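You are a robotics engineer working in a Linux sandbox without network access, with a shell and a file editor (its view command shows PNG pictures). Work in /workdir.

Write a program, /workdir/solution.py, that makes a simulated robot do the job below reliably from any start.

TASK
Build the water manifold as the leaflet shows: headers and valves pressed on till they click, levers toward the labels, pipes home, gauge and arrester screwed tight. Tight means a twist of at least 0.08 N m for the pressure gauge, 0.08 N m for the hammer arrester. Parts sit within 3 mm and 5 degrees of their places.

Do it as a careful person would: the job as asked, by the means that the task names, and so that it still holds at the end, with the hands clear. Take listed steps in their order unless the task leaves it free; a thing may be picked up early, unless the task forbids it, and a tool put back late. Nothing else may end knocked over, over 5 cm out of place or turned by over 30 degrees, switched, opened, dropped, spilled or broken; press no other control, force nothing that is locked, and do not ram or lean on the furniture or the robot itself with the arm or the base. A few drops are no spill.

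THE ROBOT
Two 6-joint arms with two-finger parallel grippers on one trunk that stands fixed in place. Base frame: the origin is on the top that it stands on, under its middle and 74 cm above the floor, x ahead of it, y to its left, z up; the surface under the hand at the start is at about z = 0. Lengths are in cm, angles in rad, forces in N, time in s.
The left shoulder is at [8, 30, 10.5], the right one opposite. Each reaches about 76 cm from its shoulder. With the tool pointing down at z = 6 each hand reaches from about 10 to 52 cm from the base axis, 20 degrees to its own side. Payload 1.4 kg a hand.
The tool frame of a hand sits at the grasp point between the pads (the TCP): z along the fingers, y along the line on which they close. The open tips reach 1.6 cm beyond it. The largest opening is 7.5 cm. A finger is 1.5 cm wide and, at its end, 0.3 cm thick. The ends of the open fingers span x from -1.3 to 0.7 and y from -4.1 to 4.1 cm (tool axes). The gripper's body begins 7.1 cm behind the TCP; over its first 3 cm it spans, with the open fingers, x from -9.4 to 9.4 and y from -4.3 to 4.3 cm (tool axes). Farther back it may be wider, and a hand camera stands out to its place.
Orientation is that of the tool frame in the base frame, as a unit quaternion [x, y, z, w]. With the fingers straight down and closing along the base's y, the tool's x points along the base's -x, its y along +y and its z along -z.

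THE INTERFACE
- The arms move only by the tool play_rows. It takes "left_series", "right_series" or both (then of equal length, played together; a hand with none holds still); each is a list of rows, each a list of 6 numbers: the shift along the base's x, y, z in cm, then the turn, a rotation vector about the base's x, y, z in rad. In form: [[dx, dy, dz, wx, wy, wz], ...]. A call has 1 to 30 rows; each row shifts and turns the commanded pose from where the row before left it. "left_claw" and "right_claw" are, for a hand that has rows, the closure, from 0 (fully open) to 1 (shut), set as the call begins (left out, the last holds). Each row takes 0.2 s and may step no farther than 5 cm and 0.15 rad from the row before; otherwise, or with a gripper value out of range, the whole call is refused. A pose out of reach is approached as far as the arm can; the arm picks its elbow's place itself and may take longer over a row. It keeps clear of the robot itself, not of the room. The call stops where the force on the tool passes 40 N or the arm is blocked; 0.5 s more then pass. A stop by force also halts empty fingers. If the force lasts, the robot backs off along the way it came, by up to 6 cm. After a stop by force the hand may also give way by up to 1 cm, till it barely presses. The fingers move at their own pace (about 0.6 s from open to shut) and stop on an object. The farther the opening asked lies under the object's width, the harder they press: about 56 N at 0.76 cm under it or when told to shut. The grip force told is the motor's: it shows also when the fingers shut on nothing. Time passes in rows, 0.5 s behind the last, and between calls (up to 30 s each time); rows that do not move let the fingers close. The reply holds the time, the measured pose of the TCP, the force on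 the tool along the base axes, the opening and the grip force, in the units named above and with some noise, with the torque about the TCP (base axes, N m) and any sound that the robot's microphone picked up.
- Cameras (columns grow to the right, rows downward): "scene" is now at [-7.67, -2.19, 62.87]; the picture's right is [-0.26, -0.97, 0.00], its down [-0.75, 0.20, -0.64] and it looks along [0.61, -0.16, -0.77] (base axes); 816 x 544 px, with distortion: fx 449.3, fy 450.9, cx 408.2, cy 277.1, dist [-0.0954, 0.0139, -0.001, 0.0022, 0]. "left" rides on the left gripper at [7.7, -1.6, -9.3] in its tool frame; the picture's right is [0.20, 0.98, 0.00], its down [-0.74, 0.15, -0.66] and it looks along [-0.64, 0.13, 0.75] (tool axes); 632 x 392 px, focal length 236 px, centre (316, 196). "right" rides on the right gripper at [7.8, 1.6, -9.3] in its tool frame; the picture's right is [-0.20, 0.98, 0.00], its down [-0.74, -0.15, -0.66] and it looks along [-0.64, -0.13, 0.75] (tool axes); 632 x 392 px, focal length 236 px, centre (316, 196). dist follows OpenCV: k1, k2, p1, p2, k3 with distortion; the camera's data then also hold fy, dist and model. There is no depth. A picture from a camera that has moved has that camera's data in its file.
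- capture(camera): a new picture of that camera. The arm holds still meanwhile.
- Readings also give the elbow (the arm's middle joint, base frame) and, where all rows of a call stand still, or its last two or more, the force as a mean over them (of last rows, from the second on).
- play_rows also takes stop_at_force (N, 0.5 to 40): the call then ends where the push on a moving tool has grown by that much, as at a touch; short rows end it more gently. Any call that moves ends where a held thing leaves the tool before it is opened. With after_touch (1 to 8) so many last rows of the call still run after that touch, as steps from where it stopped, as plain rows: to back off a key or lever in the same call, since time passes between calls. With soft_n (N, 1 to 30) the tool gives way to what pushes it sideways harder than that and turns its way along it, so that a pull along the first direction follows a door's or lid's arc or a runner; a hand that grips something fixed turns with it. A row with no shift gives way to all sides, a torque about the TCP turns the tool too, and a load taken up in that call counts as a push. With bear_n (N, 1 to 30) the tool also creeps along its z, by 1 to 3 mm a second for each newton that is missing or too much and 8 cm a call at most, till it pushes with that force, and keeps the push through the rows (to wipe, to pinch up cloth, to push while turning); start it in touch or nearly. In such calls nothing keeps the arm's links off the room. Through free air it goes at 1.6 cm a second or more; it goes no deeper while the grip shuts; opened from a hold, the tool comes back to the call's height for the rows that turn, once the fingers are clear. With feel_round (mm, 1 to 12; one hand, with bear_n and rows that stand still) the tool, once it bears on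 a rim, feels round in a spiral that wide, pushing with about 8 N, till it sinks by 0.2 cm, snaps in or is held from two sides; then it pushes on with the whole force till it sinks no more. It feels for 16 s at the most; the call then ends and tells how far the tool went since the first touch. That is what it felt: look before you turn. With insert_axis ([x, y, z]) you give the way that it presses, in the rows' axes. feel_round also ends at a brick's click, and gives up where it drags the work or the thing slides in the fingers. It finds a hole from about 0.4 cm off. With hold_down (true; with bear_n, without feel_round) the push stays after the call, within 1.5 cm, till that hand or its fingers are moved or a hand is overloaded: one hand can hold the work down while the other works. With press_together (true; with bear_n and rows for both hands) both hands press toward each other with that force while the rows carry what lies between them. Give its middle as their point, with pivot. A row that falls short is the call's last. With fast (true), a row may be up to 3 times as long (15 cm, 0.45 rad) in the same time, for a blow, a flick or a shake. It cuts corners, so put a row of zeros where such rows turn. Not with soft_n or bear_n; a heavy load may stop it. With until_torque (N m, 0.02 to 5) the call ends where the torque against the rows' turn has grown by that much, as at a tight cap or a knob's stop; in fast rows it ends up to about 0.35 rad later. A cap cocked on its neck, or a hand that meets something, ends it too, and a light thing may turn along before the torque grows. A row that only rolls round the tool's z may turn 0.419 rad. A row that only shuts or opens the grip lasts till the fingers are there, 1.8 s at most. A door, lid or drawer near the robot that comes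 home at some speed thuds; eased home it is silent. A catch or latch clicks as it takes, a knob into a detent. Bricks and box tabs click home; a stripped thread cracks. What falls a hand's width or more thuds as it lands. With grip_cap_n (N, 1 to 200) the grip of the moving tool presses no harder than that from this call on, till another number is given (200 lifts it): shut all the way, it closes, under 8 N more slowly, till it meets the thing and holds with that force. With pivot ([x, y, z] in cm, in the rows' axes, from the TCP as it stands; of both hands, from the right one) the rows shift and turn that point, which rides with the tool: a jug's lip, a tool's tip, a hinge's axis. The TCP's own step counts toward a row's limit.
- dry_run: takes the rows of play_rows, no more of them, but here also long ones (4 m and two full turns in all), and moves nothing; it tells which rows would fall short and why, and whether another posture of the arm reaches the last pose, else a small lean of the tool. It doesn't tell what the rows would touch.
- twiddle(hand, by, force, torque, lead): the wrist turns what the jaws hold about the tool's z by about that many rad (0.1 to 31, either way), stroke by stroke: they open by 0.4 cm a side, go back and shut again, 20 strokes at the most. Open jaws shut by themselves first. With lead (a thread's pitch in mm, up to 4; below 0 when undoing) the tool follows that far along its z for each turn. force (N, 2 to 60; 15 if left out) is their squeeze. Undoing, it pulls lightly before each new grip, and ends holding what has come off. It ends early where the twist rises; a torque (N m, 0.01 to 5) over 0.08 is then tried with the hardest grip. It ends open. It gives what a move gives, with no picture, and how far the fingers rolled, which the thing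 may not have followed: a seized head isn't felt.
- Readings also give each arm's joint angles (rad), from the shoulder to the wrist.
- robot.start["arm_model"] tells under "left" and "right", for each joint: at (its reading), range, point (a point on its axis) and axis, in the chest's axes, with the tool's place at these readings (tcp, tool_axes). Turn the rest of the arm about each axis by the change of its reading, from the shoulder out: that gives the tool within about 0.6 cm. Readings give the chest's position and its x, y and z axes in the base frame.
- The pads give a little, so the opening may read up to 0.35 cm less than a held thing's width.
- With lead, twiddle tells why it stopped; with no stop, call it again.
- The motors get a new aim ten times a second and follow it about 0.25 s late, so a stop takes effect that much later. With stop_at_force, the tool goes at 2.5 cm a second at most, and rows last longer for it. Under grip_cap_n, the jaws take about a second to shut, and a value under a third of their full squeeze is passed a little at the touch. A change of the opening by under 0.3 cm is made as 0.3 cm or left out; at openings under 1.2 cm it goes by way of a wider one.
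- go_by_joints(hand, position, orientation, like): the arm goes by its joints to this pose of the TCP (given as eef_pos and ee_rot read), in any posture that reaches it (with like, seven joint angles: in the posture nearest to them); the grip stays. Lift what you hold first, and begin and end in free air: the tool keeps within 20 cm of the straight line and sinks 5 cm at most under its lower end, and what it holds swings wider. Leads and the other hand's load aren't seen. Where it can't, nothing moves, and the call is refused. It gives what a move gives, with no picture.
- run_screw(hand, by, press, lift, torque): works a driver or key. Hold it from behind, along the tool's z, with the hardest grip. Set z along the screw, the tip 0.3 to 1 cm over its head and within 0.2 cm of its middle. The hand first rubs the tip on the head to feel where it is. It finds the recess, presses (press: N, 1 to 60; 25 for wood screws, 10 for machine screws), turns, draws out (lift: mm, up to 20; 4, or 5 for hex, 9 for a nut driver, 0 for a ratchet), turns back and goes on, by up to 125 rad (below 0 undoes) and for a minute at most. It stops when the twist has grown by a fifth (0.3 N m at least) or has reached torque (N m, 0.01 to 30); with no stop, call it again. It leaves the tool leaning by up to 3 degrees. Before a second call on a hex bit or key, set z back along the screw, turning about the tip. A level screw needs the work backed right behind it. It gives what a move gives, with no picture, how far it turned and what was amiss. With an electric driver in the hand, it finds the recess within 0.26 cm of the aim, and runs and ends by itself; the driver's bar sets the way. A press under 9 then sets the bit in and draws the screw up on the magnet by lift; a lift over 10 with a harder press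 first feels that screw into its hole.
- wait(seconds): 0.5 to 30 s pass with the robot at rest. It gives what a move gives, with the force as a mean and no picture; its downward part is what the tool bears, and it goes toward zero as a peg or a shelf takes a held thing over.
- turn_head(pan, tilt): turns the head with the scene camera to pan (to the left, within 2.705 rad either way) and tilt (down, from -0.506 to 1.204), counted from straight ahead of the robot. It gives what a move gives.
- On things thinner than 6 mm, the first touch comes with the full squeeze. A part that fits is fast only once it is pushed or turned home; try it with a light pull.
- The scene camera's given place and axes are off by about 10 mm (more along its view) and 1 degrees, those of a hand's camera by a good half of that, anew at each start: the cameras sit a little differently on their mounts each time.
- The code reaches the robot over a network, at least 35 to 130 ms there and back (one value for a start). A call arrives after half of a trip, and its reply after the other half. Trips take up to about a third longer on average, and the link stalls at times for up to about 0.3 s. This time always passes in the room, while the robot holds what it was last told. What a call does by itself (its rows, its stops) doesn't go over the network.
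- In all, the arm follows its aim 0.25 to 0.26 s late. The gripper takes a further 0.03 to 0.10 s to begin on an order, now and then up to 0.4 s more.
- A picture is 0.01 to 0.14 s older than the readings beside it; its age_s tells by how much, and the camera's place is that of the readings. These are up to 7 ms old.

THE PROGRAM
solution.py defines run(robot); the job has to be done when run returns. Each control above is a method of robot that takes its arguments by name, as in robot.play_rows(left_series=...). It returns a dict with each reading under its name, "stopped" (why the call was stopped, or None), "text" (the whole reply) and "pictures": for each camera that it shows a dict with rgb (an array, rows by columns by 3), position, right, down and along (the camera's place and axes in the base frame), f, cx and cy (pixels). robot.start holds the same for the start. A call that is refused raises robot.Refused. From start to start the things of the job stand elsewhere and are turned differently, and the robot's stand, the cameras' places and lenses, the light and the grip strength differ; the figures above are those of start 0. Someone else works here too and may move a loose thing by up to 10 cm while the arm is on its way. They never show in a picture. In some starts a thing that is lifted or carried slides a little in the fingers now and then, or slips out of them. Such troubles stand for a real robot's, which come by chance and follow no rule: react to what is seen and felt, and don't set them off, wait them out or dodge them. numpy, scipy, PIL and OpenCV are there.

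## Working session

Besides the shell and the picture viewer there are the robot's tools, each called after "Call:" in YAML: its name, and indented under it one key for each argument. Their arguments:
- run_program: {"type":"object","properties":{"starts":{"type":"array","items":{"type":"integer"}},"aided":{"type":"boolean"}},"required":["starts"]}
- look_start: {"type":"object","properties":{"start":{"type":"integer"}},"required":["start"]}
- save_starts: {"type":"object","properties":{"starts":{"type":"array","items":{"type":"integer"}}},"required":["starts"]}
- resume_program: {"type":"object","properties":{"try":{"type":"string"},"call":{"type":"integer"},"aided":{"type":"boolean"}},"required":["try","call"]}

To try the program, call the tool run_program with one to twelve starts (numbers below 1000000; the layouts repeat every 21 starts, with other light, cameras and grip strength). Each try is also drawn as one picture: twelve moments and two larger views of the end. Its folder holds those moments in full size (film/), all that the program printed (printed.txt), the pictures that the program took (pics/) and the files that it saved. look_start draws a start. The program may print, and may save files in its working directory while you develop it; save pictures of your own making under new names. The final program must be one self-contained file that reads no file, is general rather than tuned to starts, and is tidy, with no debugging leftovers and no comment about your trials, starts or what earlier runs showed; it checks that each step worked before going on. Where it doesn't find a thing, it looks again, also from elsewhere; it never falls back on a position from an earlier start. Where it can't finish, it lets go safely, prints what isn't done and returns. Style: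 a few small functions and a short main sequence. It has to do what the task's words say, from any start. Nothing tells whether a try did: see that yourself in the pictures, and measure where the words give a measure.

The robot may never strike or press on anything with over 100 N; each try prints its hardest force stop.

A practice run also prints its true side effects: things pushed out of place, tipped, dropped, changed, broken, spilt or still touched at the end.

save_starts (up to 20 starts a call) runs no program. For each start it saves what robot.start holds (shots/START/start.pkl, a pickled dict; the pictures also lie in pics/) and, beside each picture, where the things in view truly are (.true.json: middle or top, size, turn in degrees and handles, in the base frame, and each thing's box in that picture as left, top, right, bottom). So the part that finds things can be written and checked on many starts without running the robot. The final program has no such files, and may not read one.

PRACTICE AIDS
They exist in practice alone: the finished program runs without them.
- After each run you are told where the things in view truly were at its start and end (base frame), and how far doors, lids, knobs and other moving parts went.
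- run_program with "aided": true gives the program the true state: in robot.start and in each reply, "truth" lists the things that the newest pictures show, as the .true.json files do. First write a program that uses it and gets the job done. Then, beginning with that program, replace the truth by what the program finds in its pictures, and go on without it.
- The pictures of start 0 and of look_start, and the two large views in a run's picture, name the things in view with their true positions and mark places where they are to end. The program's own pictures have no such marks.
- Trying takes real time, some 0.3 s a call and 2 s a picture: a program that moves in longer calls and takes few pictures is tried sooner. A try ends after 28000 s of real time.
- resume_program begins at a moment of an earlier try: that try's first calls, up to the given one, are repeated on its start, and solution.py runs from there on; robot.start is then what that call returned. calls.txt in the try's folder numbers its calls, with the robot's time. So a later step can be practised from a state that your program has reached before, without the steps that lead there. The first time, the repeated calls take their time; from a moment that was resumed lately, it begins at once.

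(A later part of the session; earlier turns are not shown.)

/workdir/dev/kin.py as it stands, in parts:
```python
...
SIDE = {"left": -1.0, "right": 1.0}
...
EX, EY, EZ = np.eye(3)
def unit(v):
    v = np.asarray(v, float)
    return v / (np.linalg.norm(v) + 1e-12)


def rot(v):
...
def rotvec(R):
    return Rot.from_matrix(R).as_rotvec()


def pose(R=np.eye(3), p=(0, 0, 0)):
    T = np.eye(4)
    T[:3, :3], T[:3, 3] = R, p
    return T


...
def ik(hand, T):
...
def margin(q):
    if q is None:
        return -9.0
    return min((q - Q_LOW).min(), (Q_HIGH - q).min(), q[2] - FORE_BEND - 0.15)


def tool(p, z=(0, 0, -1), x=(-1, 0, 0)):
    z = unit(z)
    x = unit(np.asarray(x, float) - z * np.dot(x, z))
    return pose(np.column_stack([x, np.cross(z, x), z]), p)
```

```bash
cd /workdir; cat > dev/exbase.py <<'EOF'
import pickle, time
LOG = []
class Arm:
    def __init__(self, robot, hand):
        self.robot, self.hand = robot, hand
        self.r = robot.start
        self.cmd = self.read()
    def read(self):
        return pose(Rot.from_quat(self.r[self.hand + "_ee_rot"]).as_matrix(), self.r[self.hand + "_eef_pos"])
    def q(self):
        return np.delete(self.r[self.hand + "_joint angles"], 2)
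    def play(self, rows, claw=None, **kw):
        if claw is not None: kw[self.hand + "_claw"] = claw
        self.r = self.robot.play_rows(**{self.hand + "_series": [list(map(float, r)) for r in rows]}, **kw)
        for r in rows:
            self.cmd = pose(rot(r[3:]) @ self.cmd[:3, :3], self.cmd[:3, 3] + r[:3])
        log('play', self.r, hand=self.hand, cmd=self.cmd.copy())
        return self.r
    def go(self, T, claw=None, step=3.0, turn=0.12, rest=0, **kw):
        d = T[:3, 3] - self.cmd[:3, 3]; w = rotvec(T[:3, :3] @ self.cmd[:3, :3].T)
        n = int(max(1, np.ceil(np.linalg.norm(d) / step), np.ceil(np.linalg.norm(w) / turn)))
        rows = [np.r_[d, w] / n] * n + [np.zeros(6)] * rest
        for i in range(0, len(rows), 30):
            self.play(rows[i:i + 30], claw, **kw)
            if self.r['stopped']: print('STOP', self.r['stopped']); break
        M = self.read()
        print(self.hand, 'cmd', T[:3, 3].round(2), 'err', (M[:3, 3] - T[:3, 3]).round(2), np.degrees(rotvec(M[:3, :3] @ T[:3, :3].T)).round(1), 'F', self.r[self.hand + '_force'], 't', self.r['time'], list(self.r.get('pictures', {})))
def log(tag, r, **kw):
    d = {k: v for k, v in r.items() if k != 'pictures'}
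    d['pictures'] = {k: dict(v) for k, v in r.get('pictures', {}).items()}
    d.update(kw); d['tag'] = tag
    LOG.append(d)
def cap(robot, cam, tag=''):
    r = robot.capture(camera=cam); log('cap ' + tag, r); return r
def dump():
    pickle.dump(LOG, open('log.pkl', 'wb'))
def tilted(hand, p, tilt, yaw=0.0, head=None):
    d = unit([p[0] - 6, p[1] + 30 * SIDE[hand], 0]) if head is None else np.array([np.cos(np.radians(head)), np.sin(np.radians(head)), 0])
    a = np.radians(tilt)
    T = tool(p, d * np.sin(a) - EZ * np.cos(a), -d * np.cos(a) - EZ * np.sin(a))
    return T @ pose(rot(EZ * np.radians(yaw)))
EOF
cat > dev/ex1.py <<'EOF'
def run(robot):
    print([m for m in dir(robot) if not m.startswith('_')])
    log('start', robot.start)
    R, L = Arm(robot, 'right'), Arm(robot, 'left')
    t0 = time.time()
    R.go(tilted('right', (20, -50, 22), 30))
    print(R.r['text'])
    r = cap(robot, 'scene'); print(r['text'], r.keys())
    R.go(tilted('right', (35, -25, 22), 30))
    for p in [(47, -16, 24), (47, -16, 14), (46, -4, 24), (46, -4, 14)]:
        T = tilted('right', p, 35, head=10); print(margin(ik('right', T)))
        R.go(T); cap(robot, 'right', 'leaf')
    for p, t, h in [((38, -8, 16), 15, 30), ((38, -12, 8), 15, 10), ((36, 0, 8), 15, 30), ((42, -4, 8), 25, 30), ((32, -18, 8), 0, 0), ((32, -18, 14), 0, 0)]:
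        T = tilted('right', p, t, head=h); print(margin(ik('right', T)))
        R.go(T); cap(robot, 'right', 'plate')
    R.go(tilted('right', (26, -30, 16), 20, head=0)); cap(robot, 'right', 'valve')
    R.go(tilted('right', (27, -34, 10), 30, head=0)); cap(robot, 'right', 'valve')
    R.go(tilted('right', (24, -24, 14), 10, head=60))
    R.go(tilted('right', (19, -18, 6), 0, head=45)); cap(robot, 'right', 'valve')
    R.go(tilted('right', (25, -25, 18), 20))
    for c in [0.3, 0.6, 0.8, 1.0]:
        R.play([np.zeros(6)] * 3, c); print(R.r['right_width']); cap(robot, 'right', 'fing')
    R.play([np.zeros(6)] * 3, 0)
    for p, t, h in [((40, 27, 8), 10, 0), ((46, 17, 10), 25, -10), ((30, 17, 11), 0, -20), ((24, 17, 11), 0, -20), ((22, 29, 11), 0, 0)]:
        T = tilted('left', p, t, head=h); print(margin(ik('left', T)))
        L.go(T); cap(robot, 'left', 'parts')
    print(time.time() - t0)
    dump()
EOF
cat dev/kin.py dev/exbase.py dev/ex1.py > solution.py
```

```text
(no output)
```

Call:
run_program:
  starts: [0]
  aided: true

```text
start 0: the program ran to its end; ended at 43 s after 50 calls; force stops 0; side effects: none; picture: runs/004_start0/film.png
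truly, at the start (base frame, cm): blue plastic pipe middle [40.8, -35.0, 5.4], turned -90.0 degrees; blue plastic pipe middle [40.8, -41.0, 5.4], turned -90.0 degrees; blue plastic pipe middle [40.8, -47.0, 5.4], turned -90.0 degrees; white plastic pipe middle [47.8, -35.0, 5.4], turned -90.0 degrees; red plastic pipe middle [47.8, -41.0, 5.4], turned -90.0 degrees; red plastic pipe middle [47.8, -47.0, 5.4], turned -90.0 degrees; cold water header middle [36.1, 13.5, 3.7], turned 0.0 degrees; pressure gauge middle [22.3, 29.5, 3.2], turned -96.0 degrees; blue lever valve middle [21.6, -54.6, 1.7], turned -124.0 degrees; blue lever valve middle [16.9, -18.8, 1.6], turned -99.0 degrees; blue lever valve middle [14.7, -55.0, 1.1], turned 141.0 degrees; blue lever valve middle [31.3, -34.0, 4.3], turned -90.0 degrees; hot water header middle [36.1, 20.5, 3.7], turned 0.0 degrees; hammer arrester middle [40.2, 27.1, 2.2], turned -16.0 degrees; red lever valve middle [40.3, -55.6, 1.7], turned -135.0 degrees; red lever valve middle [34.4, -41.4, 2.0], turned -19.0 degrees
truly, at the end (base frame, cm): blue plastic pipe middle [40.8, -35.0, 5.4], turned -90.0 degrees; blue plastic pipe middle [40.8, -41.0, 5.4], turned -90.0 degrees; blue plastic pipe middle [40.8, -47.0, 5.4], turned -90.0 degrees; red plastic pipe middle [47.8, -41.0, 5.4], turned -90.0 degrees; red plastic pipe middle [47.8, -47.0, 5.4], turned -90.0 degrees; cold water header middle [36.1, 13.5, 3.7], turned 0.0 degrees; pressure gauge middle [22.3, 29.5, 3.2], turned -96.0 degrees; blue lever valve middle [21.6, -54.6, 1.7], turned -124.0 degrees; blue lever valve middle [16.9, -18.8, 1.6], turned -99.0 degrees; blue lever valve middle [14.7, -55.0, 1.1], turned 141.0 degrees; blue lever valve middle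 [31.3, -34.0, 4.3], turned -90.0 degrees; hot water header middle [36.1, 20.5, 3.7], turned 0.0 degrees; hammer arrester middle [40.2, 27.1, 2.2], turned -16.0 degrees; red lever valve middle [40.3, -55.6, 1.7], turned -135.0 degrees; red lever valve middle [34.4, -41.4, 2.0], turned -19.0 degrees; plumbing parts board middle [36.3, -10.0, 1.4], turned -90.0 degrees
: [-0.0, -0.01, 10.5]
chest axes: [[1.0, 0.0, 0.0], [0.0, 1.0, 0.0], [0.0, 0.0, 1.0]]
head pan, tilt: [-0.258, 0.881]
taken dict_keys(['stopped', 'text', 'taken', 'truth', 'pictures'])
right cmd [ 35. -25.  22.] err [-0.97 -0.54 -0.56] [-0.5  1.6 -2.1] F [-2.4, -1.3, -3.5] t 5.2 []
0.36946609918150064
right cmd [ 47. -16.  24.] err [0.11 0.06 0.47] [ 1.  -1.2  1. ] F [-2.2, -1.9, -2.4] t 7.1 []
0.8070299573845301
right cmd [ 47. -16.  14.] err [-0.74 -0.27 -1.33] [-1.   4.2  0.8] F [5.0, 0.8, 1.5] t 8.5 []
0.13143783452047653
right cmd [46. -4. 24.] err [0.58 0.87 1.22] [ 3.  -3.1  1.6] F [-3.1, -3.2, -4.0] t 10.3 []
0.6863185975798403
right cmd [46. -4. 14.] err [-0.83 -0.29 -1.83] [-2.4  4.   0.9] F [5.5, 3.8, 1.1] t 11.7 []
0.24553169216787962
right cmd [38. -8. 16.] err [ 0.64  0.32 -1.69] [-1.1  0.  -1.5] F [0.4, 0.0, -1.9] t 13.3 []
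0.5853569855736265
right cmd [ 38. -12.   8.] err [-1.26 -0.09 -0.97] [-1.5  4.4  2.7] F [4.1, 2.4, 0.8] t 14.6 []
0.4955372036125125
right cmd [36.  0.  8.] err [0.14 0.21 0.66] [ 2.1 -1.2 -1.2] F [-3.3, -4.0, -1.6] t 16.2 []
0.74911707374157
right cmd [42. -4.  8.] err [-0.65 -0.4  -1.31] [-2.4  2.8 -1.4] F [4.9, 4.0, 1.6] t 17.4 []
0.3735354773896231
right cmd [ 32. -18.   8.] err [ 0.83  0.23 -0.67] [-1.  -0.9  1.6] F [4.8, 1.6, -0.1] t 19.3 []
0.1374153229545212
right cmd [ 32. -18.  14.] err [ 0.84  0.32 -1.05] [-0.6 -1.1  1.4] F [-0.6, -0.6, -1.9] t 20.3 []
right cmd [ 26. -30.  16.] err [-0.48 -0.1   0.17] [-0.5  1.5 -1.9] F [2.2, 2.2, 1.5] t 21.9 []
right cmd [ 27. -34.  10.] err [-1.12  0.15 -0.11] [ 0.1  3.6 -1.5] F [3.5, 0.5, 1.8] t 23.1 []
right cmd [ 24. -24.  14.] err [ 0.23  0.09 -0.26] [ 0.3 -1.4 -1.9] F [-2.1, -1.4, -2.6] t 25.7 []
right cmd [ 19. -18.   6.] err [-0.37 -0.27  0.56] [0.6 1.3 2.3] F [0.8, -1.8, 1.5] t 27.1 []
right cmd [ 25. -25.  18.] err [ 0.36  0.36 -0.58] [-0.3 -0.1  1.7] F [0.3, 0.6, -2.1] t 28.9 []
5.31
3.0
1.5
0.0
0.516101079825614
left cmd [40. 27.  8.] err [-0.94 -0.09 -0.41] [-0.9  4.3 -1. ] F [4.3, -0.3, 0.7] t 37.2 []
0.7064995003438881
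left cmd [46. 17. 10.] err [-1.11  0.21 -0.09] [-0.5  1.6 -1.1] F [-3.2, 0.9, -0.8] t 38.6 []
0.26440887328142626
left cmd [30. 17. 11.] err [ 1.07 -0.01 -0.4 ] [ 0.7 -1.3 -0.1] F [4.7, -0.8, 1.0] t 40.4 []
0.27921851052494473
left cmd [24. 17. 11.] err [ 0.58  0.3  -0.19] [ 1.  -0.5 -0.9] F [2.2, -1.2, 1.0] t 41.6 []
0.24441337786816586
left cmd [22. 29. 11.] err [0.76 0.12 0.12] [ 1.1 -1.   1.4] F [2.4, -0.6, 1.5] t 43.2 []
47.879794120788574
```

```bash
cd /workdir; ls -R runs/004_start0; head -50 runs/004_start0/printed.txt; head -5 runs/004_start0/calls.txt
```

```text
runs/004_start0:
calls.txt
film
film.png
log.pkl
pics
printed.txt
solution.py

runs/004_start0/film:
00_0s.png
01_3s.png
02_9s.png
03_9s.png
04_15s.png
05_20s.png
06_26s.png
07_32s.png
08_37s.png
09_37s.png
10_43s.png
11_43s.png

runs/004_start0/pics:
000_left.json
000_left.png
000_right.json
000_right.png
000_scene.json
000_scene.png
002_scene.json
002_scene.png
005_right.json
005_right.png
008_right.json
008_right.png
010_right.json
010_right.png
012_right.json
012_right.png
014_right.json
014_right.png
017_right.json
017_right.png
019_right.json
019_right.png
021_right.json
021_right.png
023_right.json
023_right.png
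026_right.json
026_right.png
028_right.json
028_right.png
030_right.json
030_right.png
034_right.json
034_right.png
037_right.json
037_right.png
040_right.json
040_right.png
042_right.json
042_right.png
044_right.json
044_right.png
048_left.json
048_left.png
050_left.json
050_left.png
052_left.json
052_left.png
054_left.json
054_left.png
057_left.json
057_left.png
['Refused', 'start']
right cmd [ 20. -50.  22.] err [-0.31  0.48 -0.43] [1.9 1.  2.1] F [-0.7, -1.6, 1.5] t 2.6 []
time: 2.6
left_eef_pos: [39.86, 29.26, 11.54]
left_ee_rot: [-0.004, 1.0, -0.01, 0.0]
left_force: [-0.7, -0.2, -0.6]
left_torque: [-0.05, -0.01, -0.02]
left_width: 7.5
left_finger_force: 0.1
left_joint angles: [0.009, 0.435, 0.0, 1.333, 1.375, 1.55, 0.017]
left_elbow: [19.1, 29.9, 34.49]
right_eef_pos: [19.69, -49.52, 21.57]
right_ee_rot: [0.433, 0.868, -0.105, 0.217]
right_force: [-0.7, -1.6, 1.5]
right_torque: [0.11, 0.03, 0.07]
right_width: 7.5
right_finger_force: 0.1
right_joint angles: [-0.97, -0.342, 0.0, 1.766, 1.23, 1.545, -0.038]
right_elbow: [2.11, -24.39, 35.41]
right joints allow a turn about the tool's z of: [2.269, -2.269]
chest position: [-0.0, -0.01, 10.5]
chest axes: [[1.0, 0.0, 0.0], [0.0, 1.0, 0.0], [0.0, 0.0, 1.0]]
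head pan, tilt: [-0.258, 0.881]
taken dict_keys(['stopped', 'text', 'taken', 'truth', 'pictures'])
right cmd [ 35. -25.  22.] err [-0.97 -0.54 -0.56] [-0.5  1.6 -2.1] F [-2.4, -1.3, -3.5] t 5.2 []
0.36946609918150064
right cmd [ 47. -16.  24.] err [0.11 0.06 0.47] [ 1.  -1.2  1. ] F [-2.2, -1.9, -2.4] t 7.1 []
0.8070299573845301
right cmd [ 47. -16.  14.] err [-0.74 -0.27 -1.33] [-1.   4.2  0.8] F [5.0, 0.8, 1.5] t 8.5 []
0.13143783452047653
right cmd [46. -4. 24.] err [0.58 0.87 1.22] [ 3.  -3.1  1.6] F [-3.1, -3.2, -4.0] t 10.3 []
0.6863185975798403
right cmd [46. -4. 14.] err [-0.83 -0.29 -1.83] [-2.4  4.   0.9] F [5.5, 3.8, 1.1] t 11.7 []
0.24553169216787962
right cmd [38. -8. 16.] err [ 0.64  0.32 -1.69] [-1.1  0.  -1.5] F [0.4, 0.0, -1.9] t 13.3 []
0.5853569855736265
right cmd [ 38. -12.   8.] err [-1.26 -0.09 -0.97] [-1.5  4.4  2.7] F [4.1, 2.4, 0.8] t 14.6 []
0.4955372036125125
right cmd [36.  0.  8.] err [0.14 0.21 0.66] [ 2.1 -1.2 -1.2] F [-3.3, -4.0, -1.6] t 16.2 []
0.74911707374157
right cmd [42. -4.  8.] err [-0.65 -0.4  -1.31] [-2.4  2.8 -1.4] F [4.9, 4.0, 1.6] t 17.4 []
0.3735354773896231
right cmd [ 32. -18.   8.] err [ 0.83  0.23 -0.67] [-1.  -0.9  1.6] F [4.8, 1.6, -0.1] t 19.3 []
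0.1374153229545212
right cmd [ 32. -18.  14.] err [ 0.84  0.32 -1.05] [-0.6 -1.1  1.4] F [-0.6, -0.6, -1.9] t 20.3 []
right cmd [ 26. -30.  16.] err [-0.48 -0.1   0.17] [-0.5  1.5 -1.9] F [2.2, 2.2, 1.5] t 21.9 []
right cmd [ 27. -34.  10.] err [-1.12  0.15 -0.11] [ 0.1  3.6 -1.5] F [3.5, 0.5, 1.8] t 23.1 []
right cmd [ 24. -24.  14.] err [ 0.23  0.09 -0.26] [ 0.3 -1.4 -1.9] F [-2.1, -1.4, -2.6] t 25.7 []
right cmd [ 19. -18.   6.] err [-0.37 -0.27  0.56] [0.6 1.3 2.3] F [0.8, -1.8, 1.5] t 27.1 []
right cmd [ 25. -25.  18.] err [ 0.36  0.36 -0.58] [-0.3 -0.1  1.7] F [0.3, 0.6, -2.1] t 28.9 []
1 2.6 s play_rows
2 2.7 s capture
3 5.2 s play_rows
4 7.1 s play_rows
5 7.1 s capture
```

View /workdir/runs/004_start0/film.png

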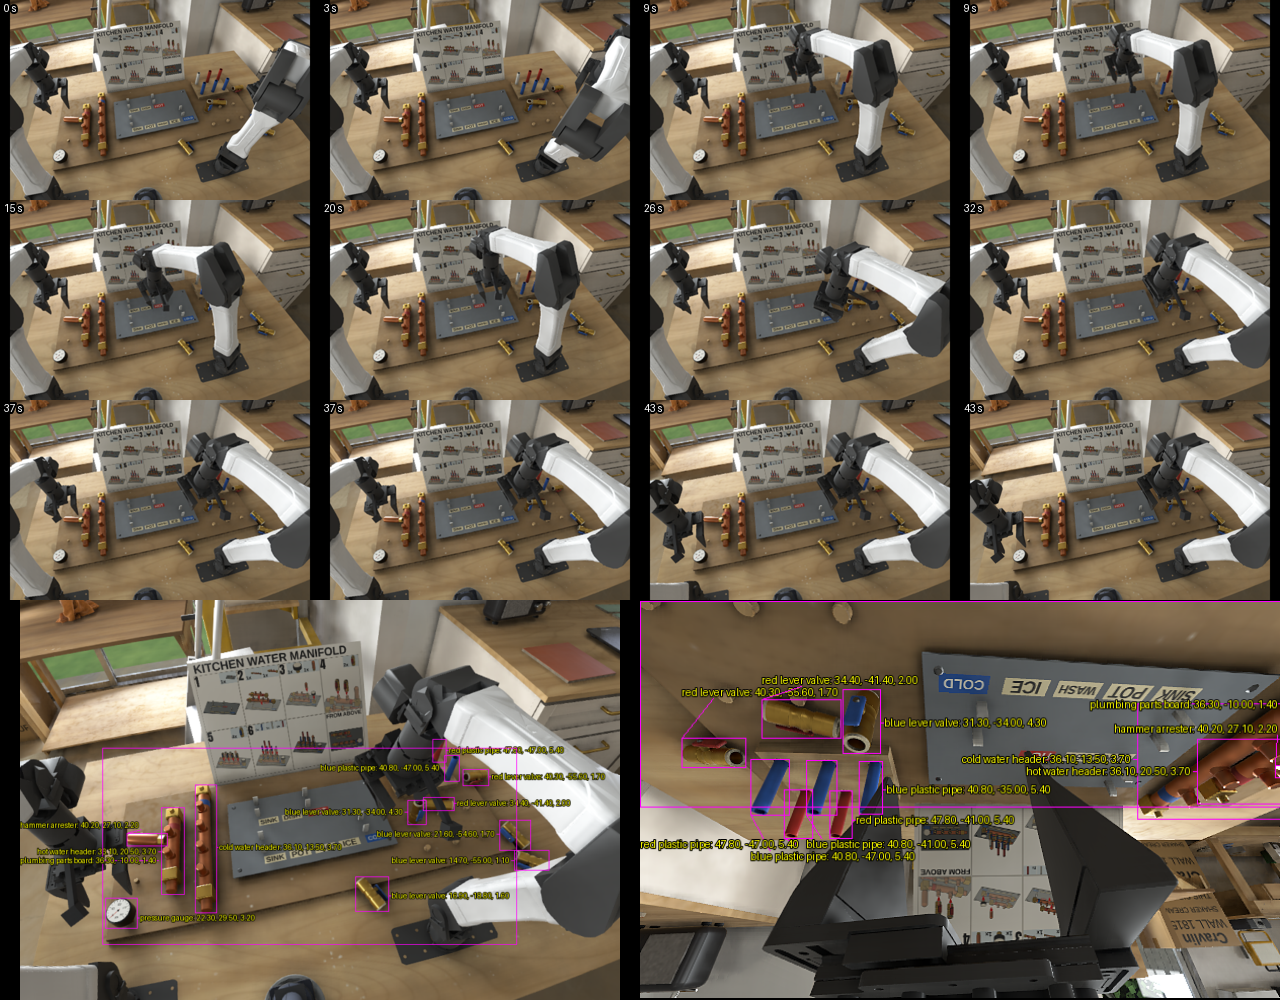

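```bash
cd /workdir; cat > dev/mont.py <<'EOF'
import sys
from PIL import Image, ImageDraw
def mont(files, out, cols=2, scale=1.0, flip=True, crop=None):
    ims=[]
    for f in files:
        im=Image.open(f).convert('RGB')
        if crop: im=im.crop(crop)
        if flip and 'scene' not in f and 'film' not in f: im=im.rotate(180)
        if scale!=1: im=im.resize((int(im.width*scale),int(im.height*scale)),Image.BICUBIC)
        ImageDraw.Draw(im).text((3,3),f.split('/')[-1],fill=(255,255,0))
        ims.append(im)
    w=max(i.width for i in ims);h=max(i.height for i in ims)
    W=Image.new('RGB',(w*cols,h*((len(ims)+cols-1)//cols)))
    for i,im in enumerate(ims): W.paste(im,((i%cols)*w,(i//cols)*h))
    W.save(out)
if __name__=='__main__':
    import glob
    run,out,cols,scale=sys.argv[1:5]
    d=glob.glob(f'/workdir/runs/{int(run):03d}_*')[0]
    files=[glob.glob(f'{d}/pics/{int(n):03d}_*.png')[0] for n in sys.argv[5:]]
    mont(files,'/workdir/v/'+out+'.png',int(cols),float(scale))
EOF
python3 dev/mont.py 4 a 2 1.4 5 8 10 12;python3 dev/mont.py 4 b 2 1.3 14 17 19 21 23 26; python3 dev/mont.py 4 c 2 1.3 28 30 34 37 40 44; python3 dev/mont.py 4 d 2 1.3 48 50 52 54 57
```

```text
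(no output)
```

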